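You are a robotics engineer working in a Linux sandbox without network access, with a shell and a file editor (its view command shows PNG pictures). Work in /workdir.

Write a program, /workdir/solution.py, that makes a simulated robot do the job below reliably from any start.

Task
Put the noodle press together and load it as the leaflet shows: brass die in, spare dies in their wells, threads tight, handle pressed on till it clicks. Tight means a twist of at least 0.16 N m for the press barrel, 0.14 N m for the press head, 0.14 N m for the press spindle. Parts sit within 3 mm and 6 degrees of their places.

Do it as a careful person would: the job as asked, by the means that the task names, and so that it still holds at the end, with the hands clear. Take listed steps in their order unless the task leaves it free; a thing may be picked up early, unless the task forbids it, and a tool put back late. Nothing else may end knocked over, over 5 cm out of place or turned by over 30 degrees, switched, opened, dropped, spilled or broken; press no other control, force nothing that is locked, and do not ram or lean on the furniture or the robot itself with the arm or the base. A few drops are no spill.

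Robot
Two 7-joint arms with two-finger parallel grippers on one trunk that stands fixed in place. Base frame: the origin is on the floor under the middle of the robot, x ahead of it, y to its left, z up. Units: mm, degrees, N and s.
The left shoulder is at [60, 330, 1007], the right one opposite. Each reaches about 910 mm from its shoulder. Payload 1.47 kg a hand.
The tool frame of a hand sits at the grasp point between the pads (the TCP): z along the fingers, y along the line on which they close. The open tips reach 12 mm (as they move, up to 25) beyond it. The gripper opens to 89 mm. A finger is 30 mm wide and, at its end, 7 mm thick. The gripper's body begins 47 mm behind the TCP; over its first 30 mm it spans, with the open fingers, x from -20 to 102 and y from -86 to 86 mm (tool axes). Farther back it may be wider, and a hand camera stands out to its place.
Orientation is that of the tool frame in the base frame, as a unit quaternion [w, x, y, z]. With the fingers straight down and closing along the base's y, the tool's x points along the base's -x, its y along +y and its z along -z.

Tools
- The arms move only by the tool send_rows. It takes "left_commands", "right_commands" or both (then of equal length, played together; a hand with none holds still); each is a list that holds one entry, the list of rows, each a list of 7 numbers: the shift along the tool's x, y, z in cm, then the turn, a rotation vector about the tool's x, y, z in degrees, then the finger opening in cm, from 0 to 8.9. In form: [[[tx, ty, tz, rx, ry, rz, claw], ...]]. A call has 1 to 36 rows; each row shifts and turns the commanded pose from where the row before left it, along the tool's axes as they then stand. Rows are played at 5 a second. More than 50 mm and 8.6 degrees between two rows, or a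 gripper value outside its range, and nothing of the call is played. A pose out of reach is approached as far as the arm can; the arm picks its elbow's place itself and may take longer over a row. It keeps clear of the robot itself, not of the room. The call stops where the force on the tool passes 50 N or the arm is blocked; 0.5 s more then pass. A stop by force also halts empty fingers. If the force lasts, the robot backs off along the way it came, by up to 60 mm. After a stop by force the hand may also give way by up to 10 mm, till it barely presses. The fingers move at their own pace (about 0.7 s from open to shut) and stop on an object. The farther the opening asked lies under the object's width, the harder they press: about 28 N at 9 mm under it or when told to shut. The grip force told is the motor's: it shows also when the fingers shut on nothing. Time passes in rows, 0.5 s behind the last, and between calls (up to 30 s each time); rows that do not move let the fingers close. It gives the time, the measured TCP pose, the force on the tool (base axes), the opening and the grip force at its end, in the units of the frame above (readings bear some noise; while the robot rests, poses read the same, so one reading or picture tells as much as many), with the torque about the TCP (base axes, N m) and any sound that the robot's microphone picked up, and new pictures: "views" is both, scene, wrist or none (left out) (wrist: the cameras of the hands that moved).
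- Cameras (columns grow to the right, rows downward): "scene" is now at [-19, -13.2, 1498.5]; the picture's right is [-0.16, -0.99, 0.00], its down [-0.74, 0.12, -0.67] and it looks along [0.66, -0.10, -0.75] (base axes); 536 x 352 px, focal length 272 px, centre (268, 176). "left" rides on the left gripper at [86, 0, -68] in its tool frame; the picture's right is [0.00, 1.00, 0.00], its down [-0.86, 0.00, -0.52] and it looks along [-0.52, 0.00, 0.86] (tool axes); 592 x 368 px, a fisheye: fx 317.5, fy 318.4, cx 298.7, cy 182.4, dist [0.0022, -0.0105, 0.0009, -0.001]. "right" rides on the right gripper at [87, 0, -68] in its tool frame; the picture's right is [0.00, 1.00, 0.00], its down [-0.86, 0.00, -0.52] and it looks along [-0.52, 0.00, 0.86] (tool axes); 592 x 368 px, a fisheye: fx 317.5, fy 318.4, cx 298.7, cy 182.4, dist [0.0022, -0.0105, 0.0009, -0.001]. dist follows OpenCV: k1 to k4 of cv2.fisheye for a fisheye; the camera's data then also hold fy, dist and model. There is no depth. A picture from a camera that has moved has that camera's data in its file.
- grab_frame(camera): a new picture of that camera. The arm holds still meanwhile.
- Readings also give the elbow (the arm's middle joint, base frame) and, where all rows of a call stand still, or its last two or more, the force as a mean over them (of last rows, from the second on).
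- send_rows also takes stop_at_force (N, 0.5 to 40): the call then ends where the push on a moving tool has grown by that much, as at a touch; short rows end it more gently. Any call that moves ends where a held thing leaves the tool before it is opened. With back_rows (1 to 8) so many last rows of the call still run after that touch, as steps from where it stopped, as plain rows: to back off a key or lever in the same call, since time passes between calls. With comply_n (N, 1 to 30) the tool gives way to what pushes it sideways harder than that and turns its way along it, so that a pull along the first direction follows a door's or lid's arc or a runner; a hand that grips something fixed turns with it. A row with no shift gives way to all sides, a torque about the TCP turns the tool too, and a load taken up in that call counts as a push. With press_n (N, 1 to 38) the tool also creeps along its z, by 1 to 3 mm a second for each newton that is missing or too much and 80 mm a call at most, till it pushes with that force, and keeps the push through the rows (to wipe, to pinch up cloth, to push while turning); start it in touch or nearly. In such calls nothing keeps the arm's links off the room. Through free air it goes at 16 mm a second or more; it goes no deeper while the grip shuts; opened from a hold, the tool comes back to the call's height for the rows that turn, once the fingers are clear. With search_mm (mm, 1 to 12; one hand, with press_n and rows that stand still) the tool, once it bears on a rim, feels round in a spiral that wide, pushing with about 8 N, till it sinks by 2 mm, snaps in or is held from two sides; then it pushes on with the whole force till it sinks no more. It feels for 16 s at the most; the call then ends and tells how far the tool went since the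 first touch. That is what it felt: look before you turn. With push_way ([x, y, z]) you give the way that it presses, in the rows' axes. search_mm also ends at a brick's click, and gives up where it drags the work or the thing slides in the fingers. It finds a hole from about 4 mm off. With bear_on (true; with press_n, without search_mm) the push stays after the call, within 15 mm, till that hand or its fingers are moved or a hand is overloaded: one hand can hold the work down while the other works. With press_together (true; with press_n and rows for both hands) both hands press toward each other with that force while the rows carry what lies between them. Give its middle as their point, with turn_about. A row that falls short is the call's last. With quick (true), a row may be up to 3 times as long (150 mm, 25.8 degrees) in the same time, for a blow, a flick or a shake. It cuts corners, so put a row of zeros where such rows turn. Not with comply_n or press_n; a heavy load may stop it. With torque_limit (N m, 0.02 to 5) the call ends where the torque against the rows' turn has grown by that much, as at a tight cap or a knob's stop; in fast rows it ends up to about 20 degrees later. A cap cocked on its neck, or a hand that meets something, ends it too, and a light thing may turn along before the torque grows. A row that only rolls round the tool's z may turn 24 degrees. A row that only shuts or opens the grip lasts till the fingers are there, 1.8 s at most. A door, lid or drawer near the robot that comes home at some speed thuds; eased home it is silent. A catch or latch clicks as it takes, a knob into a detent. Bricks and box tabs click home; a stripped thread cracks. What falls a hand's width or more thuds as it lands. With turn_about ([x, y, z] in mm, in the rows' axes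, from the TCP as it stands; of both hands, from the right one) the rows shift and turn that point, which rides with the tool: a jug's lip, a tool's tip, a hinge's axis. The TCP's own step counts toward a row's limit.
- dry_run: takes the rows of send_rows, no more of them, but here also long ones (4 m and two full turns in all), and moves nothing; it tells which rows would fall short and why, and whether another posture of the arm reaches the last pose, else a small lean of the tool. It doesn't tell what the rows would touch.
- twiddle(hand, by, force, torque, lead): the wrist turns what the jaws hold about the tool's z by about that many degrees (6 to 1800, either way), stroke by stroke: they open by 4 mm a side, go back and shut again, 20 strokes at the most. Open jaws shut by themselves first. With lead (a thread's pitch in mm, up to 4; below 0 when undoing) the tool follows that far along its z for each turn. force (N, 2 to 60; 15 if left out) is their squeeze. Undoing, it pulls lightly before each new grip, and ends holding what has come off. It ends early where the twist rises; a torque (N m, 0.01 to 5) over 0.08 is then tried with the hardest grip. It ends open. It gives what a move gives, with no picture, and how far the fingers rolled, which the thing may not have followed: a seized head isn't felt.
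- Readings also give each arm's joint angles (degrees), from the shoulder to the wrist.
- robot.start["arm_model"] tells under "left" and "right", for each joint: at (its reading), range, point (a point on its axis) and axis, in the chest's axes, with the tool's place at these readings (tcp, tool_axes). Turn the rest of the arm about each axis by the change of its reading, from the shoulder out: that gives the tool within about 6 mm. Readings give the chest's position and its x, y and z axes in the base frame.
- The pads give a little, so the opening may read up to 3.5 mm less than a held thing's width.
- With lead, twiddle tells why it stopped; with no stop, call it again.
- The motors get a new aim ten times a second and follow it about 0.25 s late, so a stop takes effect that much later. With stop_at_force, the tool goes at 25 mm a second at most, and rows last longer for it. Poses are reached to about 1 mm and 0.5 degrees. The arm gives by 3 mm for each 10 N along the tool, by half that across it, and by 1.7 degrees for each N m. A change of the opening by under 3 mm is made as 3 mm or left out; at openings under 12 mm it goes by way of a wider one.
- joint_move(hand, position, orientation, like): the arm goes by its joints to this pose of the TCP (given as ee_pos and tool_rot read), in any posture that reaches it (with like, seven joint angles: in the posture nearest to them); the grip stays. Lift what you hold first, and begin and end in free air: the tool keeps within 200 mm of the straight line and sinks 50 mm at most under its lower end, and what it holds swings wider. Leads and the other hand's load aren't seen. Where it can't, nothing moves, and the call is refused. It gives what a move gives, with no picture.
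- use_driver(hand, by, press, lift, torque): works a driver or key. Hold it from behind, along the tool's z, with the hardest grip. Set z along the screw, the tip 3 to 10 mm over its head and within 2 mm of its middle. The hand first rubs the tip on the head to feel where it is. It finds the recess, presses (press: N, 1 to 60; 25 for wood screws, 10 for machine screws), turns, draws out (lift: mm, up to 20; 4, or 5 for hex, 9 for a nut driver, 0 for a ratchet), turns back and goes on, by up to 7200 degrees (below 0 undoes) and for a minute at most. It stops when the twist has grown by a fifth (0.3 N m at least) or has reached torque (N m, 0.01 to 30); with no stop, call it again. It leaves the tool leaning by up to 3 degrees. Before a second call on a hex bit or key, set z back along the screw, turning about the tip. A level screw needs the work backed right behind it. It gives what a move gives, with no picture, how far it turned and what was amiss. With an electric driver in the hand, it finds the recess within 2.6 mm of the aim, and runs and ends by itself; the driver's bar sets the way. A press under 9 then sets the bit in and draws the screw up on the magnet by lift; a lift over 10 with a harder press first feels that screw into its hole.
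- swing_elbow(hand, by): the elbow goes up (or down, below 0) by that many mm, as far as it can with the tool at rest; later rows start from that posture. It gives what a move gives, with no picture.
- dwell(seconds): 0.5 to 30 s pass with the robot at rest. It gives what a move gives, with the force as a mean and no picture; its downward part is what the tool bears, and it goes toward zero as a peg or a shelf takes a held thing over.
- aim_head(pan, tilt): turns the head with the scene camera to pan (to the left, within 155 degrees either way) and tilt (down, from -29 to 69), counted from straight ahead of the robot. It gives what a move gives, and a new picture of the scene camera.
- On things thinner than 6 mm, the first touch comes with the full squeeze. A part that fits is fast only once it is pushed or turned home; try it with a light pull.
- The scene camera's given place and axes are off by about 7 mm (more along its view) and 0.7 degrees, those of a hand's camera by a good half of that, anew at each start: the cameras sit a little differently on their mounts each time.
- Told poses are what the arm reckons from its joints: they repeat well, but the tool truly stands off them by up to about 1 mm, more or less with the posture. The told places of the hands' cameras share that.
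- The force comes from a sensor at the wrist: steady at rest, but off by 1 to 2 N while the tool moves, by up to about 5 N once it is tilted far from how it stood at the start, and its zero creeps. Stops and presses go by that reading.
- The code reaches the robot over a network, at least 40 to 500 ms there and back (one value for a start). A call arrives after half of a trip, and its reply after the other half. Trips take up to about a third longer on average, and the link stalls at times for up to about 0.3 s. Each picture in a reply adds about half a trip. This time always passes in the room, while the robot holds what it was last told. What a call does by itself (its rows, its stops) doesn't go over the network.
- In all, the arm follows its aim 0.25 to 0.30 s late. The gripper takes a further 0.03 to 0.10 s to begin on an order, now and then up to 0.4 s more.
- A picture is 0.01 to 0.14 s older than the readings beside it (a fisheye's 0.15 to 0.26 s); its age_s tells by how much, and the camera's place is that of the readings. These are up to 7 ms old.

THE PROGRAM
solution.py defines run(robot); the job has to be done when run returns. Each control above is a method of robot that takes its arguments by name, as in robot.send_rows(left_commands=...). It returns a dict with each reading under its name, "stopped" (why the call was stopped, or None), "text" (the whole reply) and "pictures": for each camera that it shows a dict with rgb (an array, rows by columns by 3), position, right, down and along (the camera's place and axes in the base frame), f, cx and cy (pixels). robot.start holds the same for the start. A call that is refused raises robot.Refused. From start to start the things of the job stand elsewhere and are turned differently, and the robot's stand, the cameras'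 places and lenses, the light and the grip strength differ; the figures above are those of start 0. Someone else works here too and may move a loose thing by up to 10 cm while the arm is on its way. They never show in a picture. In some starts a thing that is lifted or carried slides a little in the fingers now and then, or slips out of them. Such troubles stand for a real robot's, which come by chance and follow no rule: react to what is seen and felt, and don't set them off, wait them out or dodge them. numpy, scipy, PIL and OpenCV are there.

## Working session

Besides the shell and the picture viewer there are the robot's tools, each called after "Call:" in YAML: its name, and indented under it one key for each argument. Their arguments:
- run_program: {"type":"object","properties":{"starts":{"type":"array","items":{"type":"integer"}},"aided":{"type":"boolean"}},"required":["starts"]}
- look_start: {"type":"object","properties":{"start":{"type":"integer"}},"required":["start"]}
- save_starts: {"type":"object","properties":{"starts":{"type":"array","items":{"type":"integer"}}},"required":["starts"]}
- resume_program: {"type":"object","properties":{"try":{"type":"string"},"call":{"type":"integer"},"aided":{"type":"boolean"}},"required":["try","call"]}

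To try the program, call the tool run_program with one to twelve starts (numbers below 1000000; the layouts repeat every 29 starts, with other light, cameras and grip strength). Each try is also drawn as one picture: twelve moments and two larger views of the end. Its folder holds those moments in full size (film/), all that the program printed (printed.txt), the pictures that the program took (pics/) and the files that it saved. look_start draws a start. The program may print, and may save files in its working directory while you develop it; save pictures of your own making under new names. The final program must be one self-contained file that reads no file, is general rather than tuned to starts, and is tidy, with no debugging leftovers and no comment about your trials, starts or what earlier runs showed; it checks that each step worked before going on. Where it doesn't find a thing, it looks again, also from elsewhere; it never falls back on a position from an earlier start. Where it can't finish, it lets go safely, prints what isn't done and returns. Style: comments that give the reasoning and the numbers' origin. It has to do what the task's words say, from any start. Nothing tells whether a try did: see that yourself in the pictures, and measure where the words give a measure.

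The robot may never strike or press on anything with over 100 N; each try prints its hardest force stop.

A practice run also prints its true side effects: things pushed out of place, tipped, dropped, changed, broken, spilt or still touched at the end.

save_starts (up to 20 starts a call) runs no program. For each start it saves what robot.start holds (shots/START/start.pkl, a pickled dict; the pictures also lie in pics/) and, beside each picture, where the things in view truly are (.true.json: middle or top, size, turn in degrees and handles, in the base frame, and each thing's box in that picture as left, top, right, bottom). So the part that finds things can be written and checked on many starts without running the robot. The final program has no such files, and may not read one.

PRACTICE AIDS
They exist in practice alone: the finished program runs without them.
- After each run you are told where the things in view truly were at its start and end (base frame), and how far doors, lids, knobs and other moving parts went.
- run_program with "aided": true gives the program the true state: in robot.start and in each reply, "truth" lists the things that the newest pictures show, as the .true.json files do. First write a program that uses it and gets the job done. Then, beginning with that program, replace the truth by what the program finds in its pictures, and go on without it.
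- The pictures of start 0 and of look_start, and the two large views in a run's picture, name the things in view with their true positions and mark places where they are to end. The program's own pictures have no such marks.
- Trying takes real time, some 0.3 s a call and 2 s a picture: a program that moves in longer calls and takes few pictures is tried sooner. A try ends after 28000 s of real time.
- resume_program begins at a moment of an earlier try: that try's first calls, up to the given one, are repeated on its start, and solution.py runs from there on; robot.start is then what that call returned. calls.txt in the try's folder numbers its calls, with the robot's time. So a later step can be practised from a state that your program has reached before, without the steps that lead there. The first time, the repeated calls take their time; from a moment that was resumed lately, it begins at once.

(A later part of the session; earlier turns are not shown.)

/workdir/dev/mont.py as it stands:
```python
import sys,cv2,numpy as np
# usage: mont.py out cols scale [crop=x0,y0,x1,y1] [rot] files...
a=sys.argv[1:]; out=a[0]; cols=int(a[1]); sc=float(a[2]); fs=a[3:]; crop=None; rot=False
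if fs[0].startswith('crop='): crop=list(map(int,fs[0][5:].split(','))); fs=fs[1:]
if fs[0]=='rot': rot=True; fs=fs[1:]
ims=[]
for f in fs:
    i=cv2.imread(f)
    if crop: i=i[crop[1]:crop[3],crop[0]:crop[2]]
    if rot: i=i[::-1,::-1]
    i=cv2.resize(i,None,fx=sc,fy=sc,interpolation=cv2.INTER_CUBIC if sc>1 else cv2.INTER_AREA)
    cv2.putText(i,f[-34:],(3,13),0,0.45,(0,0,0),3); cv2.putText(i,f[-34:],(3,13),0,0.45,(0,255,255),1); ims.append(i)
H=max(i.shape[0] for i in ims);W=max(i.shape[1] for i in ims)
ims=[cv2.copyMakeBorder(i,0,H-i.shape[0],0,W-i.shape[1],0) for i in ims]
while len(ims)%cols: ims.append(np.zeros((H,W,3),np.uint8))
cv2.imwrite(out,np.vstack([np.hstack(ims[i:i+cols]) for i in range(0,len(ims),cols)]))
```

Call:
run_program:
  starts: [216,217,218,219,220,221]
  aided: false

```text
start 216: the program ran to its end; ended at 1384 s after 715 calls; force stops 0; side effects: none; picture: runs/078_start216/film.png
truly, at the start (base frame, mm): noodle press stand middle [724.0, -62.0, 765.0], turned -87.0 degrees; brass die middle [556.0, 15.0, 744.0], turned -97.0 degrees; dough roll middle [550.0, -192.0, 757.0], turned -127.0 degrees; press piston middle [662.0, -376.0, 747.0], turned -113.0 degrees; silver die middle [601.0, -304.0, 744.0], turned -83.0 degrees; black die middle [625.0, 106.0, 744.0], turned -92.0 degrees; press barrel middle [711.0, 245.0, 780.0], turned -54.0 degrees; press head middle [713.0, 100.0, 751.0], turned -96.0 degrees; press spindle middle [765.0, -365.0, 773.0], turned -90.0 degrees; press handle middle [763.0, -250.0, 745.0], turned -104.0 degrees
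truly, at the end (base frame, mm): noodle press stand middle [724.0, -62.0, 765.0], turned -86.0 degrees; silver die middle [717.0, -133.0, 757.0], turned -69.0 degrees; black die middle [708.0, 7.0, 757.0], turned -99.0 degrees; press barrel middle [724.0, -62.0, 833.0], turned -29.0 degrees; press head middle [724.0, -62.0, 885.0], turned 10.0 degrees; press spindle middle [724.0, -62.0, 911.0], turned 134.0 degrees; press handle middle [724.0, -62.0, 947.0], turned -142.0 degrees
Trouble: the head's thread does not catch.
Trouble: the head is not in the right hand.
Trouble: the spindle is not in the right hand.
Trouble: the spindle is not in the right hand.
The press is assembled and loaded.

start 217: the program ran to its end; ended at 1252 s after 569 calls; force stops 0; side effects: none; picture: runs/078_start217/film.png
truly, at the start (base frame, mm): noodle press stand middle [686.0, -43.0, 765.0], turned -102.0 degrees; brass die middle [624.0, 117.0, 744.0], turned -88.0 degrees; dough roll middle [620.0, -201.0, 757.0], turned -119.0 degrees; press piston middle [529.0, -374.0, 747.0], turned -103.0 degrees; silver die middle [591.0, -296.0, 744.0], turned -67.0 degrees; black die middle [622.0, 196.0, 744.0], turned -109.0 degrees; press barrel middle [856.0, 209.0, 780.0], turned -116.0 degrees; press head middle [755.0, 171.0, 751.0], turned -99.0 degrees; press spindle middle [765.0, -365.0, 773.0], turned -90.0 degrees; press handle middle [799.0, -268.0, 745.0], turned -88.0 degrees
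truly, at the end (base frame, mm): noodle press stand middle [686.0, -43.0, 765.0], turned -102.0 degrees; silver die middle [660.0, -108.0, 757.0], turned -50.0 degrees; black die middle [689.0, 28.0, 757.0], turned -123.0 degrees; press barrel middle [686.0, -43.0, 833.0], turned -68.0 degrees; press head middle [686.0, -43.0, 885.0], turned -67.0 degrees; press spindle middle [686.0, -43.0, 911.0], turned -83.0 degrees; press handle middle [686.0, -43.0, 947.0], turned -179.0 degrees
Trouble: the brass die is not in the left hand.
Trouble: the piston is not in the right hand.
Trouble: the spindle is not in the right hand.
The press is assembled and loaded.

start 218: the program ran to its end; ended at 1134 s after 528 calls; force stops 0; side effects: none; picture: runs/078_start218/film.png
truly, at the start (base frame, mm): noodle press stand middle [745.0, -27.0, 765.0], turned -88.0 degrees; brass die middle [615.0, 18.0, 744.0], turned -95.0 degrees; dough roll middle [677.0, -203.0, 757.0], turned -96.0 degrees; press piston middle [616.0, -279.0, 747.0], turned -100.0 degrees; silver die middle [537.0, -288.0, 744.0], turned -110.0 degrees; black die middle [536.0, 165.0, 744.0], turned -107.0 degrees; press barrel middle [682.0, 294.0, 780.0], turned -94.0 degrees; press head middle [733.0, 156.0, 751.0], turned -120.0 degrees; press spindle middle [765.0, -365.0, 773.0], turned -90.0 degrees; press handle middle [776.0, -262.0, 745.0], turned -101.0 degrees
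truly, at the end (base frame, mm): noodle press stand middle [745.0, -27.0, 765.0], turned -88.0 degrees; silver die middle [736.0, -96.0, 757.0], turned -97.0 degrees; black die middle [730.0, 44.0, 757.0], turned -114.0 degrees; press barrel middle [745.0, -27.0, 833.0], turned -77.0 degrees; press head middle [745.0, -27.0, 885.0], turned -96.0 degrees; press spindle middle [745.0, -27.0, 911.0], turned -84.0 degrees; press handle middle [745.0, -27.0, 947.0], turned -180.0 degrees
The press is assembled and loaded.

start 219: the program ran to its end; ended at 957 s after 462 calls; force stops 0; side effects: none; picture: runs/078_start219/film.png
truly, at the start (base frame, mm): noodle press stand middle [695.0, -37.0, 765.0], turned -92.0 degrees; brass die middle [554.0, 48.0, 744.0], turned -57.0 degrees; dough roll middle [603.0, -180.0, 757.0], turned -89.0 degrees; press piston middle [555.0, -255.0, 747.0], turned -73.0 degrees; silver die middle [663.0, -250.0, 744.0], turned -102.0 degrees; black die middle [606.0, 171.0, 744.0], turned -56.0 degrees; press barrel middle [708.0, 258.0, 780.0], turned -69.0 degrees; press head middle [751.0, 152.0, 751.0], turned -114.0 degrees; press spindle middle [765.0, -365.0, 773.0], turned -90.0 degrees; press handle middle [798.0, -207.0, 745.0], turned -85.0 degrees
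truly, at the end (base frame, mm): noodle press stand middle [695.0, -37.0, 765.0], turned -92.0 degrees; silver die middle [681.0, -107.0, 757.0], turned -92.0 degrees; black die middle [685.0, 33.0, 757.0], turned -68.0 degrees; press barrel middle [695.0, -37.0, 833.0], turned -33.0 degrees; press head middle [695.0, -37.0, 885.0], turned -88.0 degrees; press spindle middle [695.0, -37.0, 911.0], turned -85.0 degrees; press handle middle [695.0, -37.0, 947.0], turned 180.0 degrees
The press is assembled and loaded.

start 220: the program ran to its end; ended at 1071 s after 491 calls; force stops 0; side effects: none; picture: runs/078_start220/film.png
truly, at the start (base frame, mm): noodle press stand middle [677.0, -46.0, 765.0], turned -98.0 degrees; brass die middle [527.0, 46.0, 744.0], turned -94.0 degrees; dough roll middle [698.0, -265.0, 757.0], turned -84.0 degrees; press piston middle [718.0, -427.0, 747.0], turned -119.0 degrees; silver die middle [582.0, -304.0, 744.0], turned -65.0 degrees; black die middle [668.0, 165.0, 744.0], turned -82.0 degrees; press barrel middle [719.0, 262.0, 780.0], turned -101.0 degrees; press head middle [797.0, 151.0, 751.0], turned -101.0 degrees; press spindle middle [765.0, -365.0, 773.0], turned -90.0 degrees; press handle middle [809.0, -278.0, 745.0], turned -122.0 degrees
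truly, at the end (base frame, mm): noodle press stand middle [677.0, -46.0, 765.0], turned -98.0 degrees; silver die middle [656.0, -113.0, 757.0], turned -52.0 degrees; black die middle [676.0, 26.0, 757.0], turned -90.0 degrees; press barrel middle [677.0, -46.0, 833.0], turned -58.0 degrees; press head middle [677.0, -46.0, 885.0], turned -66.0 degrees; press spindle middle [677.0, -46.0, 911.0], turned -91.0 degrees; press handle middle [677.0, -46.0, 947.0], turned 173.0 degrees
The press is assembled and loaded.

start 221: the program ran to its end; ended at 1009 s after 434 calls; force stops 0; side effects: none; picture: runs/078_start221/film.png
truly, at the start (base frame, mm): noodle press stand middle [674.0, -42.0, 765.0], turned -96.0 degrees; brass die middle [552.0, 61.0, 744.0], turned -115.0 degrees; dough roll middle [690.0, -243.0, 757.0], turned -94.0 degrees; press piston middle [658.0, -409.0, 747.0], turned -100.0 degrees; silver die middle [620.0, -299.0, 744.0], turned -105.0 degrees; black die middle [591.0, 207.0, 744.0], turned -82.0 degrees; press barrel middle [885.0, 215.0, 780.0], turned -114.0 degrees; press head middle [700.0, 172.0, 751.0], turned -94.0 degrees; press spindle middle [765.0, -365.0, 773.0], turned -90.0 degrees; press handle middle [750.0, -265.0, 745.0], turned -86.0 degrees
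truly, at the end (base frame, mm): noodle press stand middle [674.0, -42.0, 765.0], turned -96.0 degrees; silver die middle [655.0, -110.0, 757.0], turned -92.0 degrees; black die middle [670.0, 29.0, 757.0], turned -98.0 degrees; press barrel middle [674.0, -42.0, 833.0], turned -67.0 degrees; press head middle [674.0, -42.0, 885.0], turned -53.0 degrees; press spindle middle [674.0, -42.0, 911.0], turned -57.0 degrees; press handle middle [674.0, -42.0, 947.0], turned -153.0 degrees
The press is assembled and loaded.
```

View /workdir/runs/078_start216/film.png

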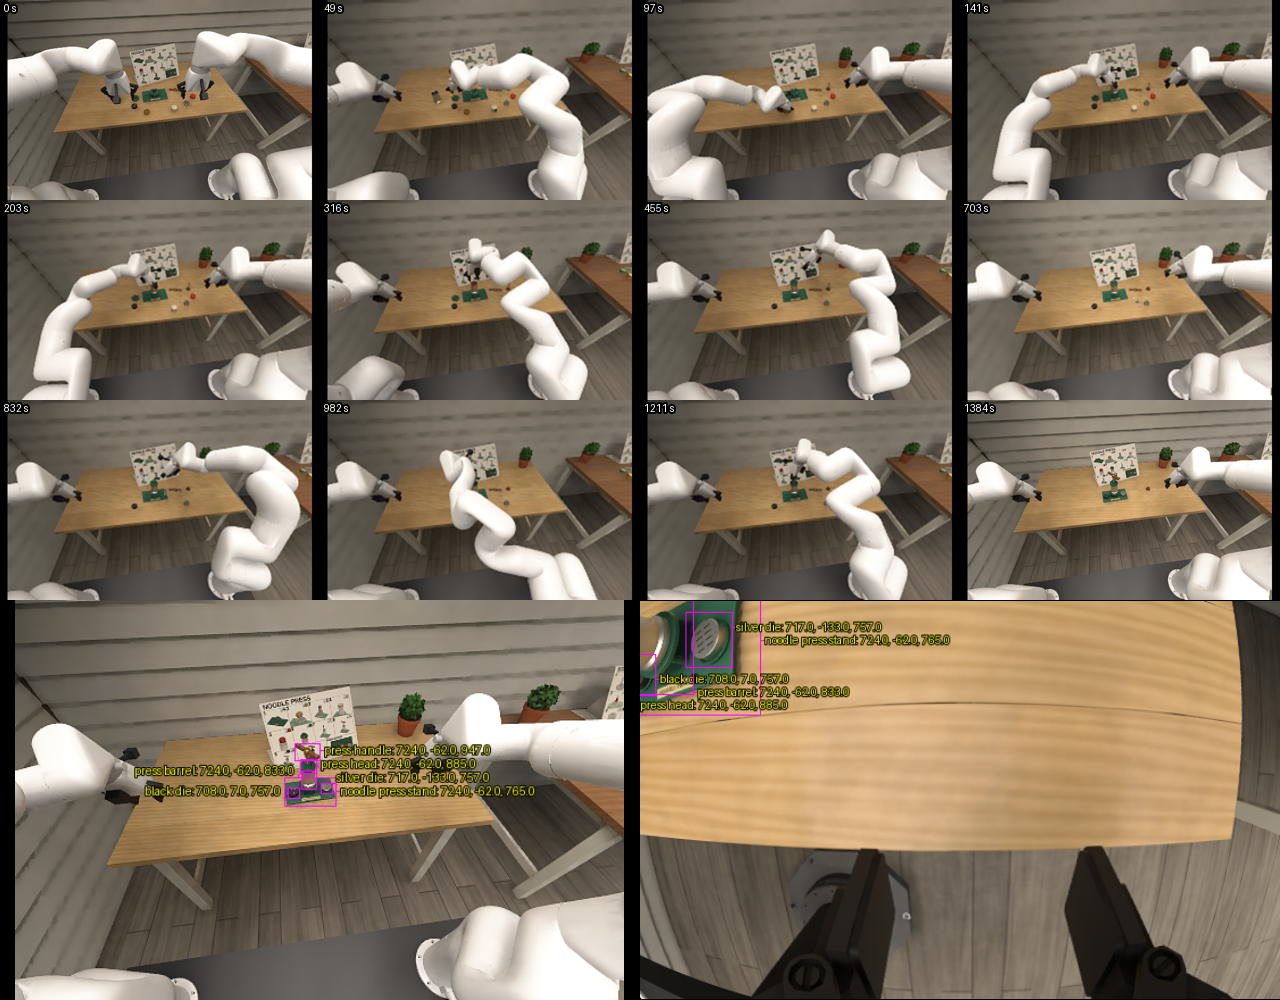

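```bash
cd /workdir/runs/078_start216; ls; ls pics | wc -l; head -c 600 calls.txt; grep -n -i -E 'grab' calls.txt | awk '{print $1,$2,$3,$4,$5,$6}' | head -120 | column -c 200
```

```text
calls.txt
film
film.png
pics
printed.txt
solution.py
274
1 3.4 s joint_move
2 6.8 s joint_move
3 10.1 s send_rows
4 10.3 s grab_frame
5 12.2 s send_rows
6 12.3 s grab_frame
7 14.2 s send_rows
8 14.3 s grab_frame
9 16.2 s send_rows
10 16.3 s grab_frame
11 18.2 s send_rows
12 20.1 s send_rows
13 20.2 s grab_frame
14 22.1 s send_rows
15 22.2 s grab_frame
16 24.2 s send_rows
17 24.3 s grab_frame
18 26.2 s send_rows
19 26.3 s grab_frame
20 42.3 s send_rows
21 45.5 s send_rows
22 45.6 s grab_frame
23 48.8 s send_rows
24 48.9 s grab_frame
25 51.9 s send_rows
26 52.0 s grab_frame
27 54.3 s send_rows
28 54.4 s grab_frame
29 56.6 s send_rows
30 56.6 s grab_frbash: column: command not found
```

```bash
cd /workdir/runs/078_start216; grep -E 'grab' calls.txt | awk '{printf "%s:%s ", $1,$2}'; echo; ls pics | grep png | tr '\n' ' '
```

```text
4:10.3 6:12.3 8:14.3 10:16.3 13:20.2 15:22.2 17:24.3 19:26.3 22:45.6 24:48.9 26:52.0 28:54.4 30:56.6 32:59.7 35:70.1 37:73.4 39:76.4 41:78.9 43:81.1 45:84.2 47:88.5 49:91.0 53:95.7 56:100.5 64:111.4 66:115.0 68:117.6 73:124.5 76:130.5 88:151.3 142:262.1 144:264.6 152:278.1 158:289.1 160:292.6 162:295.1 166:299.9 169:306.9 177:318.2 180:326.1 182:328.8 187:334.6 190:340.0 247:412.4 249:414.7 251:416.8 253:418.8 256:422.3 258:424.4 260:426.4 262:428.4 264:454.6 266:457.1 268:459.7 270:469.3 272:471.4 278:478.5 285:493.6 287:495.6 289:497.7 291:499.7 295:506.0 297:508.1 299:510.1 301:512.2 304:542.6 306:545.1 308:547.5 310:557.1 312:559.6 318:566.8 321:573.0 331:593.8 366:674.3 368:676.8 374:684.8 381:697.2 383:699.2 385:701.3 387:703.3 390:707.1 392:709.1 394:711.2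 396:713.2 399:750.7 401:753.4 403:755.9 407:771.1 409:773.6 415:781.0 422:794.4 424:797.1 426:799.6 428:809.1 430:811.4 436:818.8 443:834.5 445:836.6 447:838.6 449:840.6 452:844.2 454:846.2 456:848.4 458:850.5 461:887.6 463:890.1 465:892.8 467:904.6 469:907.2 474:913.5 481:927.9 483:930.6 485:933.1 487:943.0 489:945.3 495:952.6 499:963.5 511:987.3 630:1236.0 632:1238.5 637:1244.4 640:1250.9 675:1308.6 677:1314.3 679:1316.8 684:1322.6 687:1326.9 693:1339.7 696:1347.9 698:1353.4 700:1355.9 704:1360.8 707:1365.8 714:1379.8 
000_left.png 000_right.png 000_scene.png 005_right.png 008_right.png 010_right.png 012_right.png 016_left.png 018_left.png 021_left.png 023_left.png 027_right.png 030_right.png 032_right.png 035_right.png 037_right.png 040_right.png 045_left.png 047_left.png 050_left.png 052_left.png 054_left.png 057_left.png 059_left.png 062_left.png 066_left.png 070_left.png 080_left.png 082_left.png 085_left.png 091_left.png 094_left.png 109_left.png 172_right.png 174_right.png 183_right.png 190_right.png 192_right.png 194_right.png 199_right.png 202_right.png 211_right.png 214_left.png 216_left.png 222_left.png 225_left.png 286_left.png 288_left.png 290_left.png 292_left.png 295_right.png 297_right.png 299_right.png 301_right.png 304_right.png 306_right.png 308_right.png 310_right.png 312_right.png 318_right.png 326_right.png 328_right.png 330_right.png 332_right.png 337_left.png 339_left.png 341_left.png 343_left.png 347_right.png 349_right.png 351_right.png 353_right.png 355_right.png 361_right.png 365_right.png 375_right.png 413_right.png 415_right.png 421_right.png 428_right.png 430_right.png 432_right.png 435_right.png 438_left.png 440_left.png 442_left.png 444_left.png 448_right.png 450_right.png 452_right.png 456_right.png 458_right.png 464_right.png 472_right.png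 474_right.png 476_right.png 478_right.png 480_right.png 486_right.png 494_right.png 496_right.png 498_right.png 500_right.png 503_left.png 505_left.png 507_left.png 509_left.png 513_right.png 515_right.png 517_right.png 519_right.png 521_right.png 526_right.png 533_right.png 535_right.png 538_right.png 540_right.png 542_right.png 548_right.png 552_right.png 565_right.png 688_right.png 690_right.png 695_right.png 698_right.png 734_left.png 736_left.png 738_left.png 743_left.png 746_left.png 752_left.png 756_right.png 758_right.png 760_right.png 764_right.png 767_right.png 774_right.png 
```

```bash
cd /workdir/runs/078_start216/pics; python3 /workdir/dev/mont.py /tmp/m.png 3 1.0 214_left.png 216_left.png 222_left.png 225_left.png 286_left.png 295_right.png 304_right.png 312_right.png 318_right.png; sed -n 186,250p ../calls.txt | tr '\n' ';'
```

```text
186 334.5 s send_rows;187 334.6 s grab_frame;188 336.2 s send_rows;189 339.9 s send_rows;190 340.0 s grab_frame;191 341.9 s send_rows;192 342.9 s send_rows;193 344.0 s send_rows;194 345.5 s send_rows;195 346.8 s send_rows;196 347.9 s send_rows;197 348.9 s send_rows;198 350.4 s send_rows;199 351.7 s send_rows;200 352.7 s send_rows;201 353.8 s send_rows;202 355.4 s send_rows;203 356.6 s send_rows;204 357.7 s send_rows;205 358.8 s send_rows;206 360.4 s send_rows;207 361.6 s send_rows;208 362.7 s send_rows;209 363.8 s send_rows;210 365.3 s send_rows;211 366.6 s send_rows;212 367.6 s send_rows;213 368.7 s send_rows;214 370.2 s send_rows;215 371.5 s send_rows;216 372.5 s send_rows;217 373.6 s send_rows;218 374.9 s send_rows;219 376.1 s send_rows;220 377.2 s send_rows;221 378.3 s send_rows;222 379.9 s send_rows;223 381.2 s send_rows;224 382.3 s send_rows;225 383.3 s send_rows;226 385.0 s send_rows;227 386.3 s send_rows;228 387.3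 s send_rows;229 388.4 s send_rows;230 390.2 s send_rows;231 391.4 s send_rows;232 392.7 s send_rows;233 393.8 s send_rows;234 395.4 s send_rows;235 396.6 s send_rows;236 397.7 s send_rows;237 398.8 s send_rows;238 400.2 s send_rows;239 401.5 s send_rows;240 402.5 s send_rows;241 403.6 s send_rows;242 405.0 s send_rows;243 406.3 s send_rows;244 407.8 s send_rows;245 409.8 s send_rows;246 412.3 s send_rows;247 412.4 s grab_frame;248 414.4 s send_rows;249 414.7 s grab_frame;250 416.6 s send_rows;
```

View /tmp/m.png

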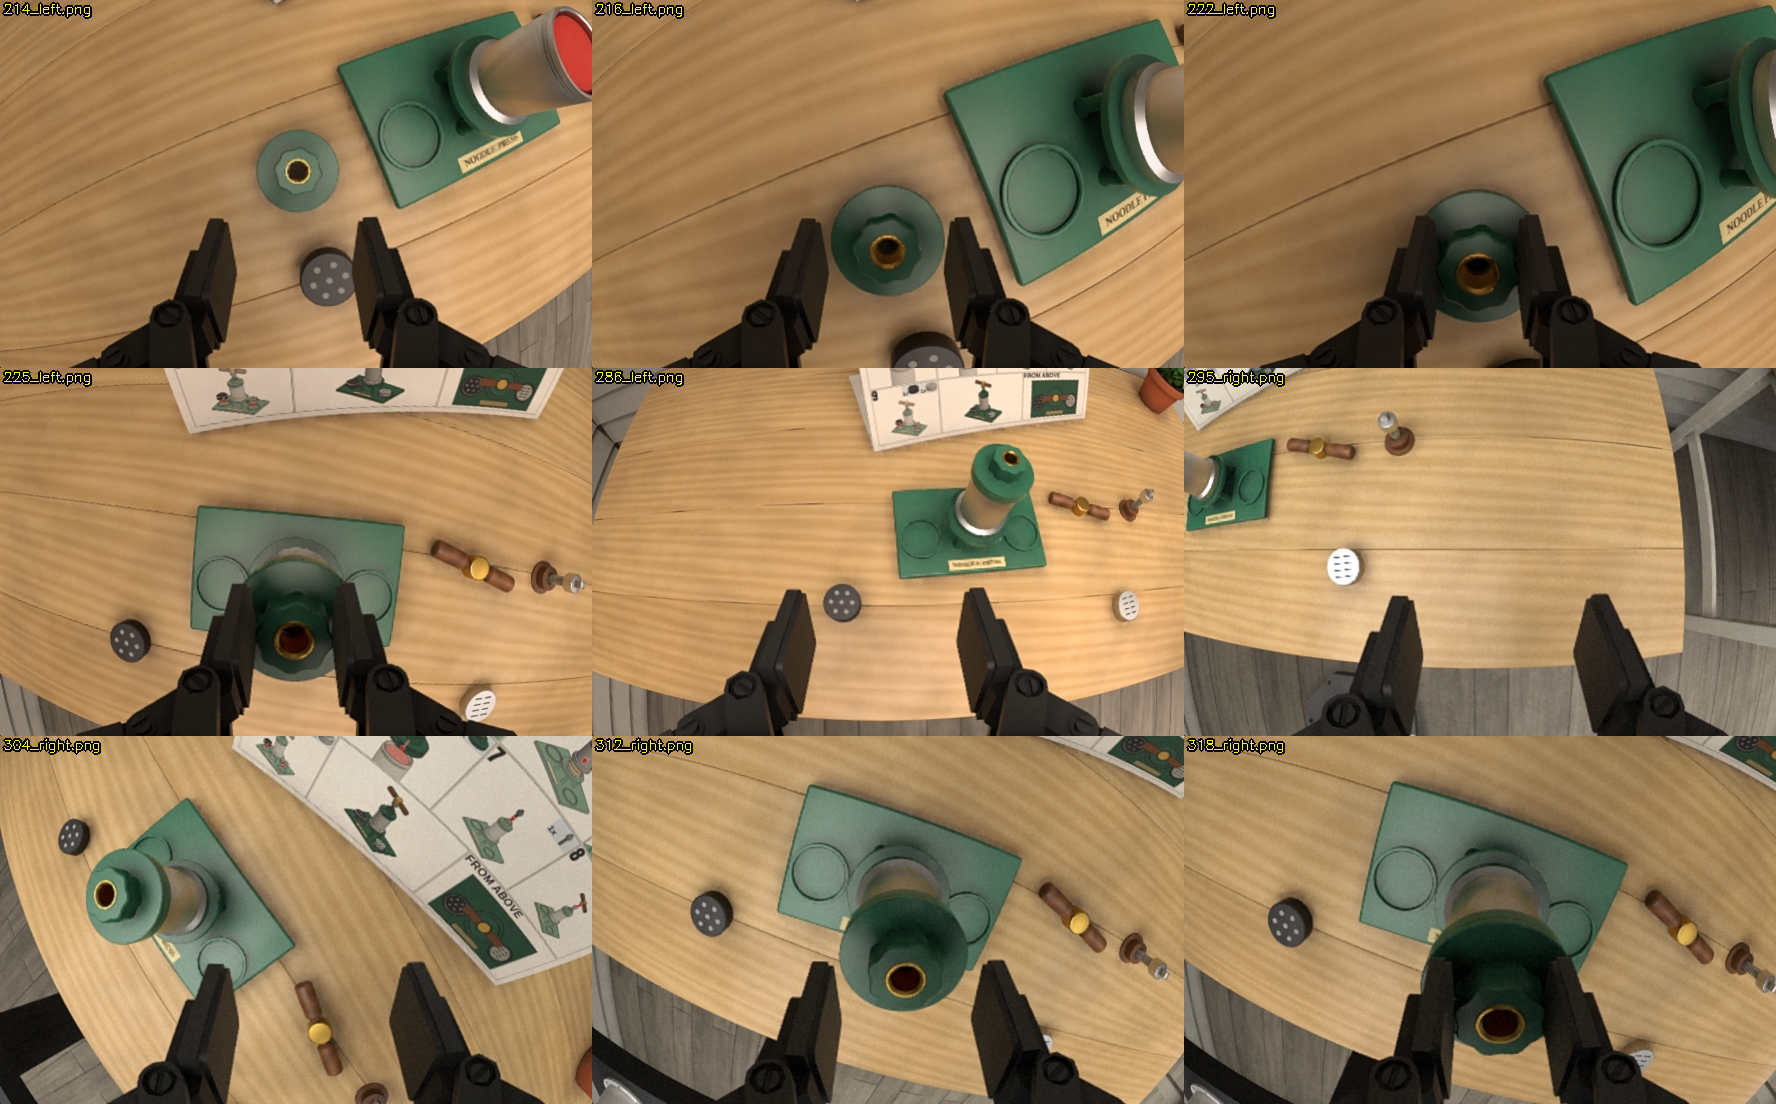

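```bash
cd /workdir/runs/078_start216/pics; python3 /workdir/dev/mont.py /tmp/m.png 3 1.0 326_right.png 347_right.png 349_right.png 351_right.png 353_right.png 355_right.png 361_right.png 365_right.png 375_right.png; sed -n 272,335p ../calls.txt | tr '\n' ';'
```

```text
272 471.4 s grab_frame;273 472.8 s send_rows;274 474.6 s send_rows;275 475.7 s send_rows;276 476.7 s send_rows;277 478.4 s send_rows;278 478.5 s grab_frame;279 480.1 s send_rows;280 484.9 s send_rows;281 486.0 s dwell;282 487.7 s send_rows;283 489.8 s send_rows;284 493.5 s send_rows;285 493.6 s grab_frame;286 495.5 s send_rows;287 495.6 s grab_frame;288 497.6 s send_rows;289 497.7 s grab_frame;290 499.6 s send_rows;291 499.7 s grab_frame;292 501.4 s send_rows;293 503.8 s joint_move;294 505.9 s send_rows;295 506.0 s grab_frame;296 508.0 s send_rows;297 508.1 s grab_frame;298 510.0 s send_rows;299 510.1 s grab_frame;300 512.1 s send_rows;301 512.2 s grab_frame;302 539.5 s send_rows;303 542.4 s send_rows;304 542.6 s grab_frame;305 545.0 s send_rows;306 545.1 s grab_frame;307 547.4 s send_rows;308 547.5 s grab_frame;309 557.0 s send_rows;310 557.1 s grab_frame;311 559.5 s send_rows;312 559.6 s grab_frame;313 561.0 s send_rows;314 562.9 s send_rows;315 563.9 s send_rows;316 565.0 s send_rows;317 566.7 s send_rows;318 566.8 s grab_frame;319 568.4 s send_rows;320 572.9 s send_rows;321 573.0 s grab_frame;322 574.8 s send_rows;323 576.9 s send_rows;324 577.9 s send_rows;325 582.2 s send_rows;326 584.1 s send_rows;327 585.1 s send_rows;328 587.0 s send_rows;329 588.7 s send_rows;330 593.6 s send_rows;331 593.8 s grab_frame;332 596.2 s send_rows;333 597.4 s send_rows;334 599.1 s send_rows;335 603.4 s send_rows;
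```

View /tmp/m.png

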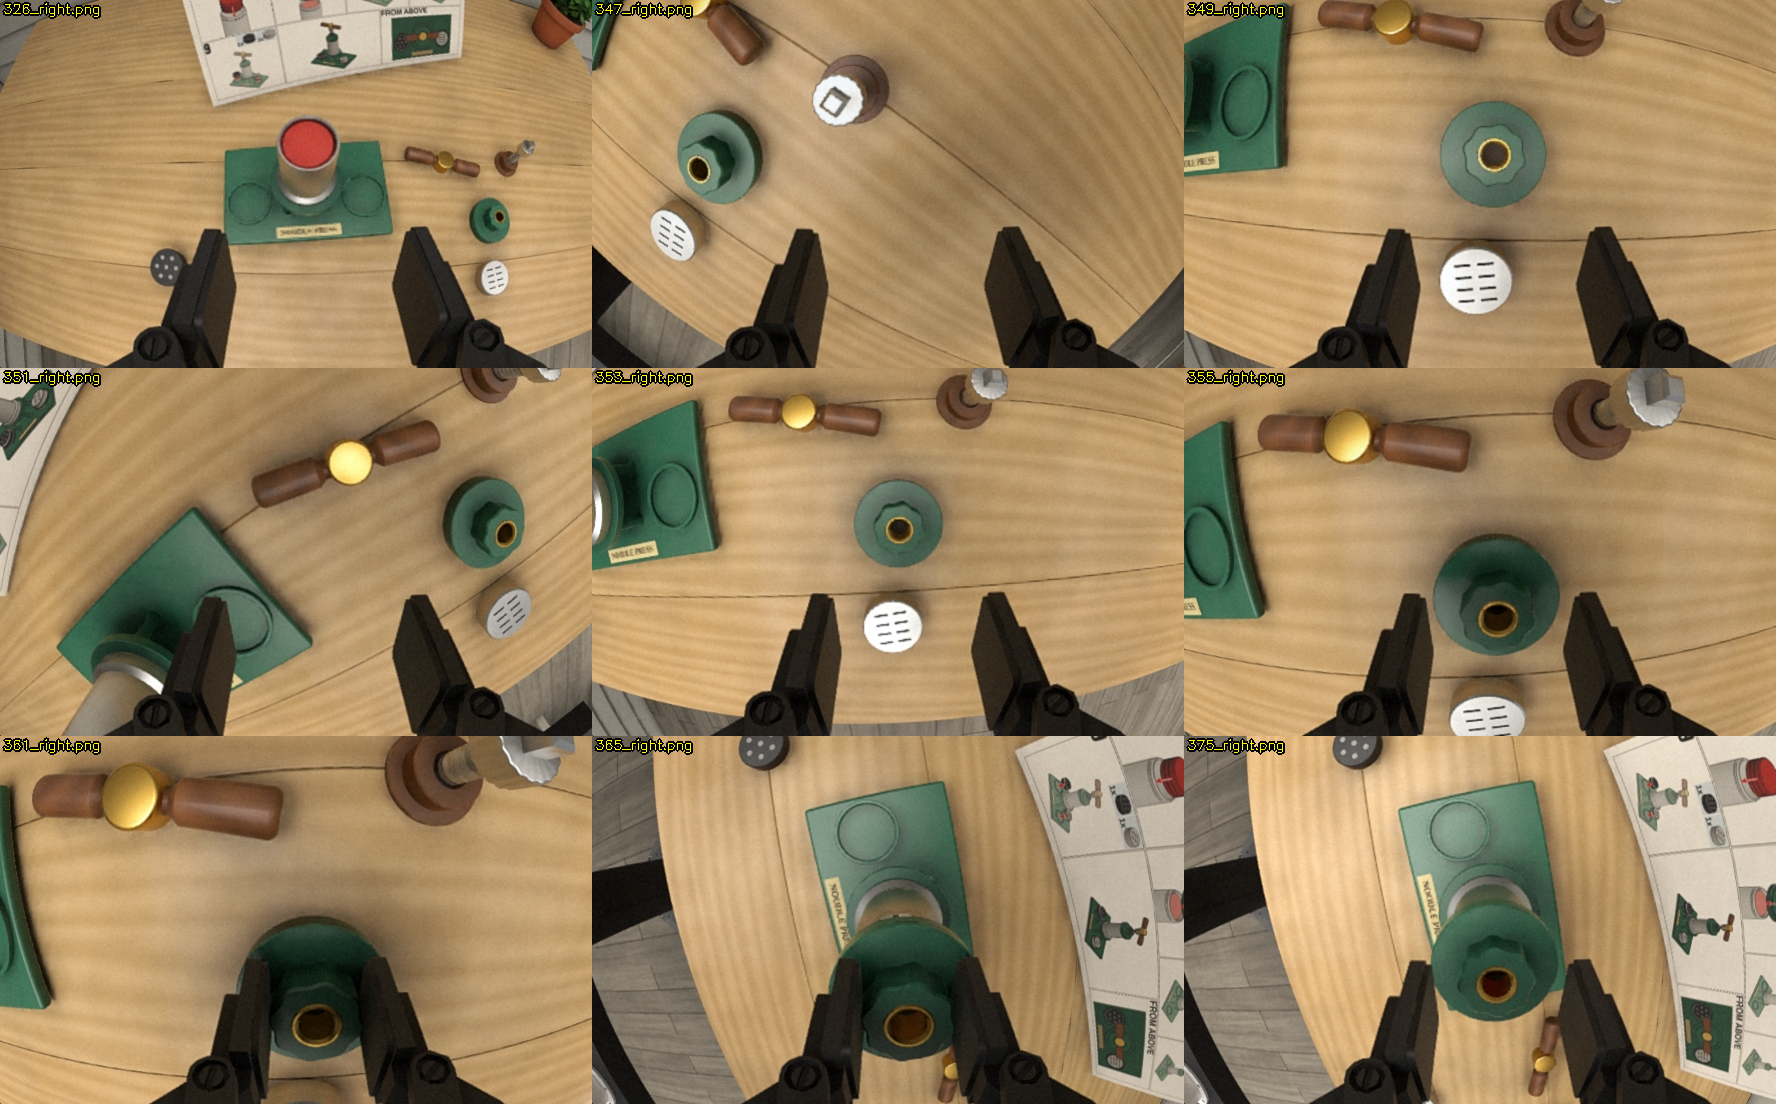

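Call:
run_program:
  starts: [222,223,224,225,226,227]
  aided: false

```text
start 222: the program ran to its end; ended at 1253 s after 539 calls; force stops 0; side effects: none; picture: runs/079_start222/film.png
truly, at the start (base frame, mm): noodle press stand middle [685.0, -52.0, 765.0], turned -114.0 degrees; brass die middle [577.0, 116.0, 744.0], turned -91.0 degrees; dough roll middle [690.0, -244.0, 757.0], turned -74.0 degrees; press piston middle [575.0, -395.0, 747.0], turned -83.0 degrees; silver die middle [543.0, -289.0, 744.0], turned -105.0 degrees; black die middle [625.0, 238.0, 744.0], turned -82.0 degrees; press barrel middle [797.0, 244.0, 780.0], turned -120.0 degrees; press head middle [709.0, 142.0, 751.0], turned -90.0 degrees; press spindle middle [765.0, -365.0, 773.0], turned -90.0 degrees; press handle middle [768.0, -269.0, 745.0], turned -75.0 degrees
truly, at the end (base frame, mm): noodle press stand middle [685.0, -52.0, 765.0], turned -114.0 degrees; silver die middle [646.0, -111.0, 757.0], turned -89.0 degrees; black die middle [702.0, 17.0, 757.0], turned -95.0 degrees; press barrel middle [685.0, -52.0, 833.0], turned -85.0 degrees; press head middle [685.0, -52.0, 885.0], turned -56.0 degrees; press spindle middle [685.0, -52.0, 911.0], turned -58.0 degrees; press handle middle [685.0, -52.0, 947.0], turned 26.0 degrees
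Trouble: the brass die is not in the left hand.
Trouble: the barrel is no longer where it was.
Trouble: the barrel is not to be seen.
The press is assembled and loaded.

start 223: the program ran to its end; ended at 885 s after 451 calls; force stops 0; side effects: none; picture: runs/079_start223/film.png
truly, at the start (base frame, mm): noodle press stand middle [708.0, -46.0, 765.0], turned -85.0 degrees; brass die middle [576.0, 43.0, 744.0], turned -85.0 degrees; dough roll middle [566.0, -76.0, 757.0], turned -110.0 degrees; press piston middle [677.0, -297.0, 747.0], turned -119.0 degrees; silver die middle [556.0, -175.0, 744.0], turned -71.0 degrees; black die middle [540.0, 177.0, 744.0], turned -71.0 degrees; press barrel middle [879.0, 186.0, 780.0], turned -53.0 degrees; press head middle [760.0, 160.0, 751.0], turned -87.0 degrees; press spindle middle [765.0, -365.0, 773.0], turned -90.0 degrees; press handle middle [770.0, -260.0, 745.0], turned -81.0 degrees
truly, at the end (base frame, mm): noodle press stand middle [708.0, -46.0, 765.0], turned -85.0 degrees; silver die middle [702.0, -115.0, 757.0], turned -65.0 degrees; black die middle [690.0, 23.0, 757.0], turned -76.0 degrees; press barrel middle [708.0, -46.0, 833.0], turned -6.0 degrees; press head middle [708.0, -46.0, 885.0], turned -64.0 degrees; press spindle middle [708.0, -46.0, 911.0], turned -68.0 degrees; press handle middle [708.0, -46.0, 947.0], turned 16.0 degrees
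The press is assembled and loaded.

start 224: the program ran to its end; ended at 913 s after 502 calls; force stops 0; side effects: none; picture: runs/079_start224/film.png
truly, at the start (base frame, mm): noodle press stand middle [765.0, -48.0, 765.0], turned -75.0 degrees; brass die middle [539.0, 3.0, 744.0], turned -106.0 degrees; dough roll middle [762.0, -244.0, 757.0], turned -113.0 degrees; press piston middle [607.0, -295.0, 747.0], turned -89.0 degrees; silver die middle [625.0, -190.0, 744.0], turned -77.0 degrees; black die middle [564.0, 93.0, 744.0], turned -89.0 degrees; press barrel middle [649.0, 274.0, 780.0], turned -87.0 degrees; press head middle [646.0, 122.0, 751.0], turned -88.0 degrees; press spindle middle [765.0, -365.0, 773.0], turned -90.0 degrees; press handle middle [696.0, -273.0, 745.0], turned -83.0 degrees
truly, at the end (base frame, mm): noodle press stand middle [765.0, -49.0, 765.0], turned -75.0 degrees; silver die middle [772.0, -120.0, 757.0], turned -72.0 degrees; black die middle [737.0, 15.0, 757.0], turned -84.0 degrees; press barrel middle [765.0, -49.0, 833.0], turned -60.0 degrees; press head middle [765.0, -49.0, 885.0], turned -59.0 degrees; press spindle middle [765.0, -49.0, 911.0], turned -83.0 degrees; press handle middle [765.0, -49.0, 947.0], turned 1.0 degrees
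The press is assembled and loaded.

start 225: the program ran to its end; ended at 2354 s after 967 calls; force stops 0; side effects: none; picture: runs/079_start225/film.png
truly, at the start (base frame, mm): noodle press stand middle [698.0, -65.0, 765.0], turned -88.0 degrees; brass die middle [660.0, 106.0, 744.0], turned -87.0 degrees; dough roll middle [547.0, -81.0, 757.0], turned -97.0 degrees; press piston middle [535.0, -313.0, 747.0], turned -83.0 degrees; silver die middle [552.0, -158.0, 744.0], turned -56.0 degrees; black die middle [581.0, 97.0, 744.0], turned -105.0 degrees; press barrel middle [669.0, 282.0, 780.0], turned -93.0 degrees; press head middle [798.0, 150.0, 751.0], turned -62.0 degrees; press spindle middle [765.0, -365.0, 773.0], turned -90.0 degrees; press handle middle [748.0, -266.0, 745.0], turned -61.0 degrees
truly, at the end (base frame, mm): noodle press stand middle [698.0, -65.0, 765.0], turned -88.0 degrees; silver die middle [689.0, -136.0, 757.0], turned -54.0 degrees; black die middle [684.0, 4.0, 757.0], turned -113.0 degrees; press barrel middle [698.0, -65.0, 833.0], turned -85.0 degrees; press head middle [698.0, -65.0, 885.0], turned -45.0 degrees; press spindle middle [698.0, -65.0, 911.0], turned -105.0 degrees; press handle middle [698.0, -65.0, 947.0], turned 159.0 degrees
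Trouble: the handle is not in the right hand.
Trouble: the right hand did not arrive (17 mm off).
Trouble: the right hand did not arrive (161 mm off).
Trouble: the right hand did not arrive (172 mm off).
Trouble: the handle is no longer where it was.
Trouble: the handle sits wrongly in the jaws.
Trouble: the handle is not in the right hand.
Trouble: the handle is not in the right hand.
Trouble: the handle is not to be seen.
Trouble: the handle is not in the right hand.
Trouble: the handle is not in the right hand.
The press is assembled and loaded.

start 226: the program ran to its end; ended at 1004 s after 502 calls; force stops 0; side effects: none; picture: runs/079_start226/film.png
truly, at the start (base frame, mm): noodle press stand middle [714.0, -48.0, 765.0], turned -77.0 degrees; brass die middle [582.0, 52.0, 744.0], turned -88.0 degrees; dough roll middle [547.0, -124.0, 757.0], turned -83.0 degrees; press piston middle [692.0, -396.0, 747.0], turned -99.0 degrees; silver die middle [558.0, -244.0, 744.0], turned -125.0 degrees; black die middle [646.0, 220.0, 744.0], turned -120.0 degrees; press barrel middle [811.0, 227.0, 780.0], turned -113.0 degrees; press head middle [753.0, 129.0, 751.0], turned -106.0 degrees; press spindle middle [765.0, -365.0, 773.0], turned -90.0 degrees; press handle middle [743.0, -248.0, 745.0], turned -73.0 degrees
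truly, at the end (base frame, mm): noodle press stand middle [714.0, -48.0, 765.0], turned -77.0 degrees; silver die middle [718.0, -118.0, 757.0], turned -112.0 degrees; black die middle [688.0, 18.0, 757.0], turned -149.0 degrees; press barrel middle [714.0, -48.0, 833.0], turned -84.0 degrees; press head middle [714.0, -48.0, 885.0], turned -74.0 degrees; press spindle middle [714.0, -48.0, 911.0], turned -99.0 degrees; press handle middle [714.0, -48.0, 947.0], turned -15.0 degrees
Trouble: the black die is not in the left hand.
The press is assembled and loaded.

start 227: the program ran to its end; ended at 1215 s after 539 calls; force stops 0; side effects: none; picture: runs/079_start227/film.png
truly, at the start (base frame, mm): noodle press stand middle [670.0, -47.0, 765.0], turned -91.0 degrees; brass die middle [552.0, 72.0, 744.0], turned -122.0 degrees; dough roll middle [630.0, -209.0, 757.0], turned -82.0 degrees; press piston middle [608.0, -402.0, 747.0], turned -64.0 degrees; silver die middle [581.0, -291.0, 744.0], turned -94.0 degrees; black die middle [591.0, 163.0, 744.0], turned -88.0 degrees; press barrel middle [863.0, 252.0, 780.0], turned -111.0 degrees; press head middle [800.0, 113.0, 751.0], turned -85.0 degrees; press spindle middle [765.0, -365.0, 773.0], turned -90.0 degrees; press handle middle [753.0, -237.0, 745.0], turned -79.0 degrees
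truly, at the end (base frame, mm): noodle press stand middle [670.0, -47.0, 765.0], turned -91.0 degrees; silver die middle [657.0, -116.0, 757.0], turned -75.0 degrees; black die middle [660.0, 23.0, 757.0], turned -99.0 degrees; press barrel middle [670.0, -47.0, 833.0], turned -67.0 degrees; press head middle [670.0, -47.0, 885.0], turned -34.0 degrees; press spindle middle [670.0, -47.0, 911.0], turned -58.0 degrees; press handle middle [670.0, -47.0, 947.0], turned 26.0 degrees
Trouble: the dough is not in the right hand.
Trouble: the dough is not in the right hand.
The press is assembled and loaded.
```

View /workdir/runs/079_start225/film.png

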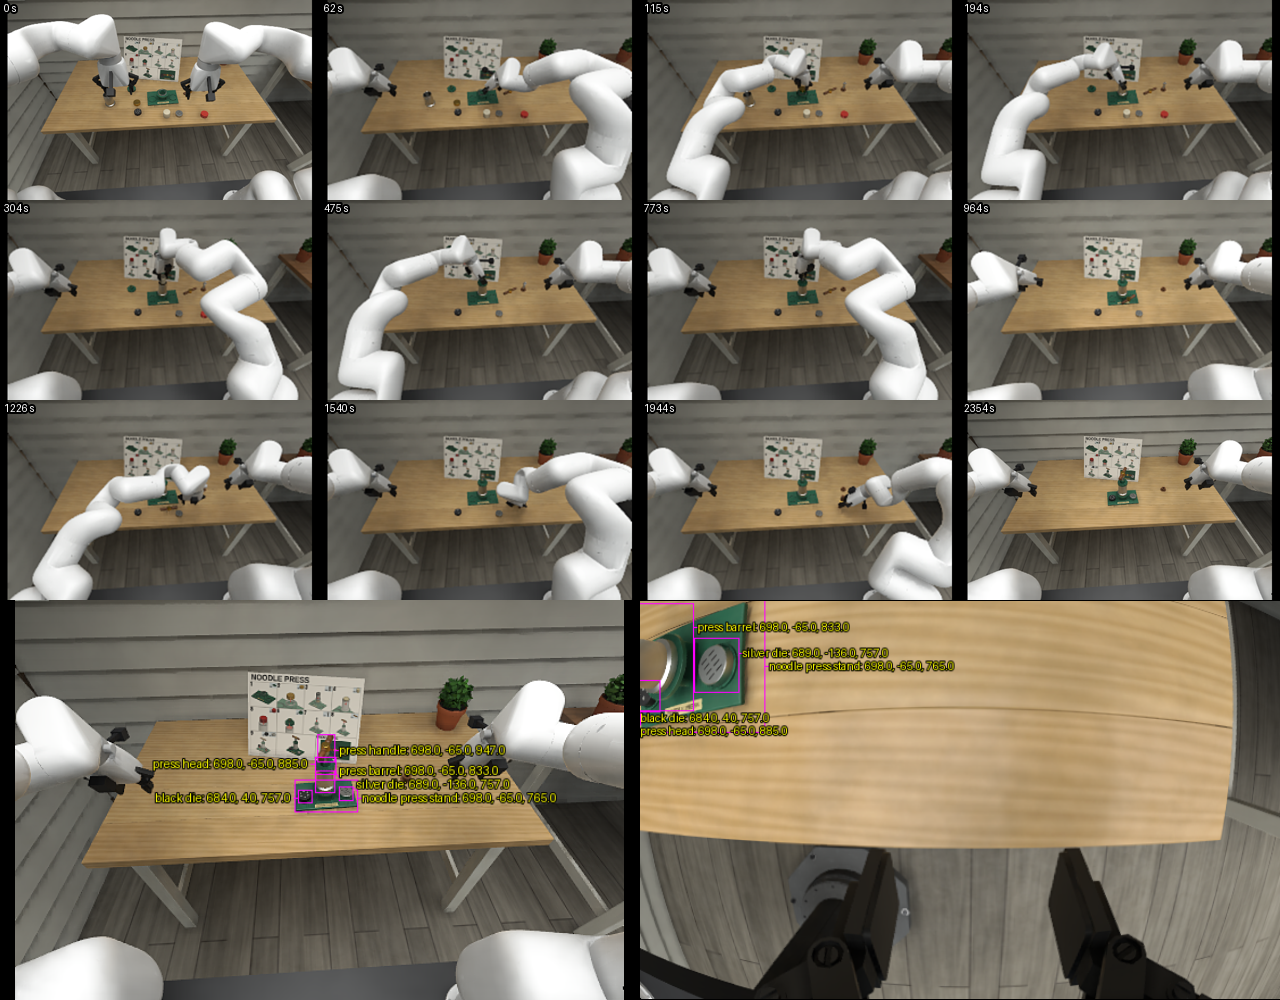

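```bash
cd /workdir/runs/079_start225; grep -E 'grab' calls.txt | awk '{printf "%s:%s ", $1,$2}'; echo; ls pics | grep png | sed 's/.png//' | tr '\n' ' '; grep -v -E 'grab|send_rows' calls.txt | tr '\n' ';'
```

```text
4:10.8 6:13.3 8:15.9 10:18.4 13:23.0 15:25.6 17:28.1 19:30.7 22:51.4 24:55.2 26:58.8 28:61.8 30:64.4 32:68.0 35:79.1 37:82.9 39:86.5 41:89.5 43:92.4 45:96.0 47:101.1 49:104.1 53:110.2 56:115.5 63:126.8 65:131.0 67:134.1 71:140.7 74:147.9 85:170.5 132:281.2 134:284.3 143:300.3 151:315.3 153:319.0 155:322.1 159:327.6 162:335.1 170:348.4 173:356.8 175:359.8 181:368.3 184:375.0 196:398.3 242:508.0 244:511.1 250:520.4 253:528.4 266:556.3 356:791.2 358:794.3 362:800.3 369:814.7 371:817.3 373:819.8 375:822.4 378:826.7 380:829.2 382:831.8 384:834.4 386:868.5 388:871.5 390:874.9 398:926.8 400:930.0 411:948.8 413:951.4 415:954.0 417:956.5 421:963.8 423:966.4 425:968.9 427:971.5 429:978.7 431:981.7 433:985.1 441:1037.0 443:1040.3 445:1043.5 451:1088.8 453:1092.0 455:1095.0 463:1147.3 465:1150.3 467:1153.2 471:1168.0 473:1170.6 475:1173.2 477:1175.7 481:1184.3 483:1186.9 485:1189.5 487:1192.0 489:1226.4 491:1229.5 493:1233.0 497:1255.2 499:1258.2 503:1264.3 508:1276.3 510:1278.9 512:1281.5 514:1284.0 517:1288.5 519:1291.0 521:1293.6 523:1296.2 525:1303.6 527:1306.8 529:1309.8 533:1330.1 535:1333.0 541:1341.7 548:1359.7 550:1362.7 552:1365.7 554:1377.3 556:1380.2 562:1391.1 569:1406.5 571:1409.1 573:1411.7 575:1414.3 579:1421.3 581:1423.8 583:1426.4 585:1429.0 588:1466.7 590:1469.8 592:1472.8 594:1484.6 596:1487.1 600:1493.0 607:1511.9 609:1514.9 611:1517.9 613:1528.6 615:1531.7 621:1542.4 628:1558.9 630:1562.1 632:1565.1 634:1575.1 636:1578.2 642:1586.7 649:1600.8 651:1603.4 653:1606.0 655:1608.5 658:1613.2 660:1615.8 662:1618.3 664:1620.9 668:1657.2 670:1659.8 672:1662.3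 674:1664.9 677:1669.3 679:1671.9 681:1674.5 683:1677.1 685:1711.4 687:1714.6 689:1718.0 692:1742.6 694:1745.8 705:1767.7 707:1770.3 709:1772.9 711:1775.4 714:1779.7 716:1782.3 718:1784.9 720:1787.5 723:1824.4 725:1827.5 727:1830.8 731:1849.2 733:1852.3 737:1858.1 744:1872.0 746:1875.0 748:1877.9 750:1890.7 752:1893.4 757:1900.6 764:1916.6 766:1919.5 768:1922.5 770:1934.7 772:1937.6 777:1947.1 784:1961.3 786:1963.9 788:1966.5 790:1969.1 793:1973.7 795:1976.4 797:1978.9 799:1981.5 802:2019.8 804:2023.0 806:2026.0 808:2038.6 810:2041.3 816:2049.6 823:2065.7 825:2068.7 827:2071.8 829:2084.6 831:2087.5 835:2095.9 842:2113.6 844:2116.8 846:2119.8 848:2130.7 850:2133.8 856:2142.2 859:2151.7 924:2267.9 926:2274.1 928:2277.1 933:2284.3 936:2289.3 942:2303.4 945:2312.1 947:2317.6 949:2320.6 955:2329.1 958:2334.1 966:2350.1 
000_left 000_right 000_scene 005_right 008_right 010_right 013_right 016_left 019_left 021_left 024_left 028_right 031_right 033_right 036_right 038_right 041_right 046_left 048_left 051_left 053_left 056_left 058_left 061_left 063_left 068_left 072_left 080_left 083_left 085_left 090_left 094_left 1001_left 1004_left 1010_left 1013_right 1015_right 1017_right 1023_right 1026_right 1034_right 107_left 162_right 164_right 174_right 183_right 185_right 188_right 192_right 195_right 204_right 207_left 210_left 216_left 219_left 232_left 283_right 285_right 291_right 295_right 309_right 405_right 407_right 411_right 419_right 421_right 423_right 425_right 428_left 430_left 432_left 434_left 437_left 439_left 441_left 450_right 452_right 463_right 465_right 467_right 469_right 473_left 476_left 478_left 480_left 482_left 484_left 486_left 495_right 497_right 499_right 506_right 508_right 510_right 519_right 521_right 523_right 527_right 529_right 531_right 533_right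 537_left 539_left 541_left 543_left 546_left 548_left 550_left 554_right 556_right 560_right 565_right 567_right 569_right 571_right 574_left 577_left 579_left 581_left 583_left 585_left 587_left 591_right 593_right 599_right 607_right 609_right 611_right 613_right 615_right 621_right 628_right 630_right 632_right 634_right 638_left 640_left 642_left 644_left 648_right 650_right 652_right 654_right 656_right 660_right 667_right 669_right 671_right 673_right 675_right 682_right 689_right 691_right 693_right 695_right 697_right 703_right 710_right 712_right 714_right 716_right 719_left 721_left 723_left 725_left 730_left 732_left 734_left 736_left 739_right 741_right 743_right 745_right 747_right 749_right 751_right 755_right 757_right 768_right 770_right 772_right 774_right 777_left 779_left 781_left 783_left 786_right 788_right 790_right 795_right 797_right 801_right 808_right 810_right 812_right 814_right 816_right 821_right 828_right 830_right 832_right 834_right 836_right 842_right 849_right 851_right 853_right 855_right 858_left 860_left 862_left 864_left 867_right 869_right 871_right 873_right 875_right 882_right 889_right 891_right 893_right 895_right 897_right 901_right 908_right 910_right 912_right 914_right 916_right 922_right 925_right 991_left 994_left 996_left 1 3.5 s joint_move;2 7.0 s joint_move;365 807.7 s dwell;392 912.0 s joint_move;419 961.6 s joint_move;435 1022.2 s joint_move;479 1181.7 s joint_move;495 1250.2 s joint_move;531 1325.0 s joint_move;565 1398.1 s dwell;577 1419.1 s joint_move;645 1593.0 s dwell;701 1757.9 s dwell;729 1846.0 s joint_move;780 1952.2 s dwell;
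```

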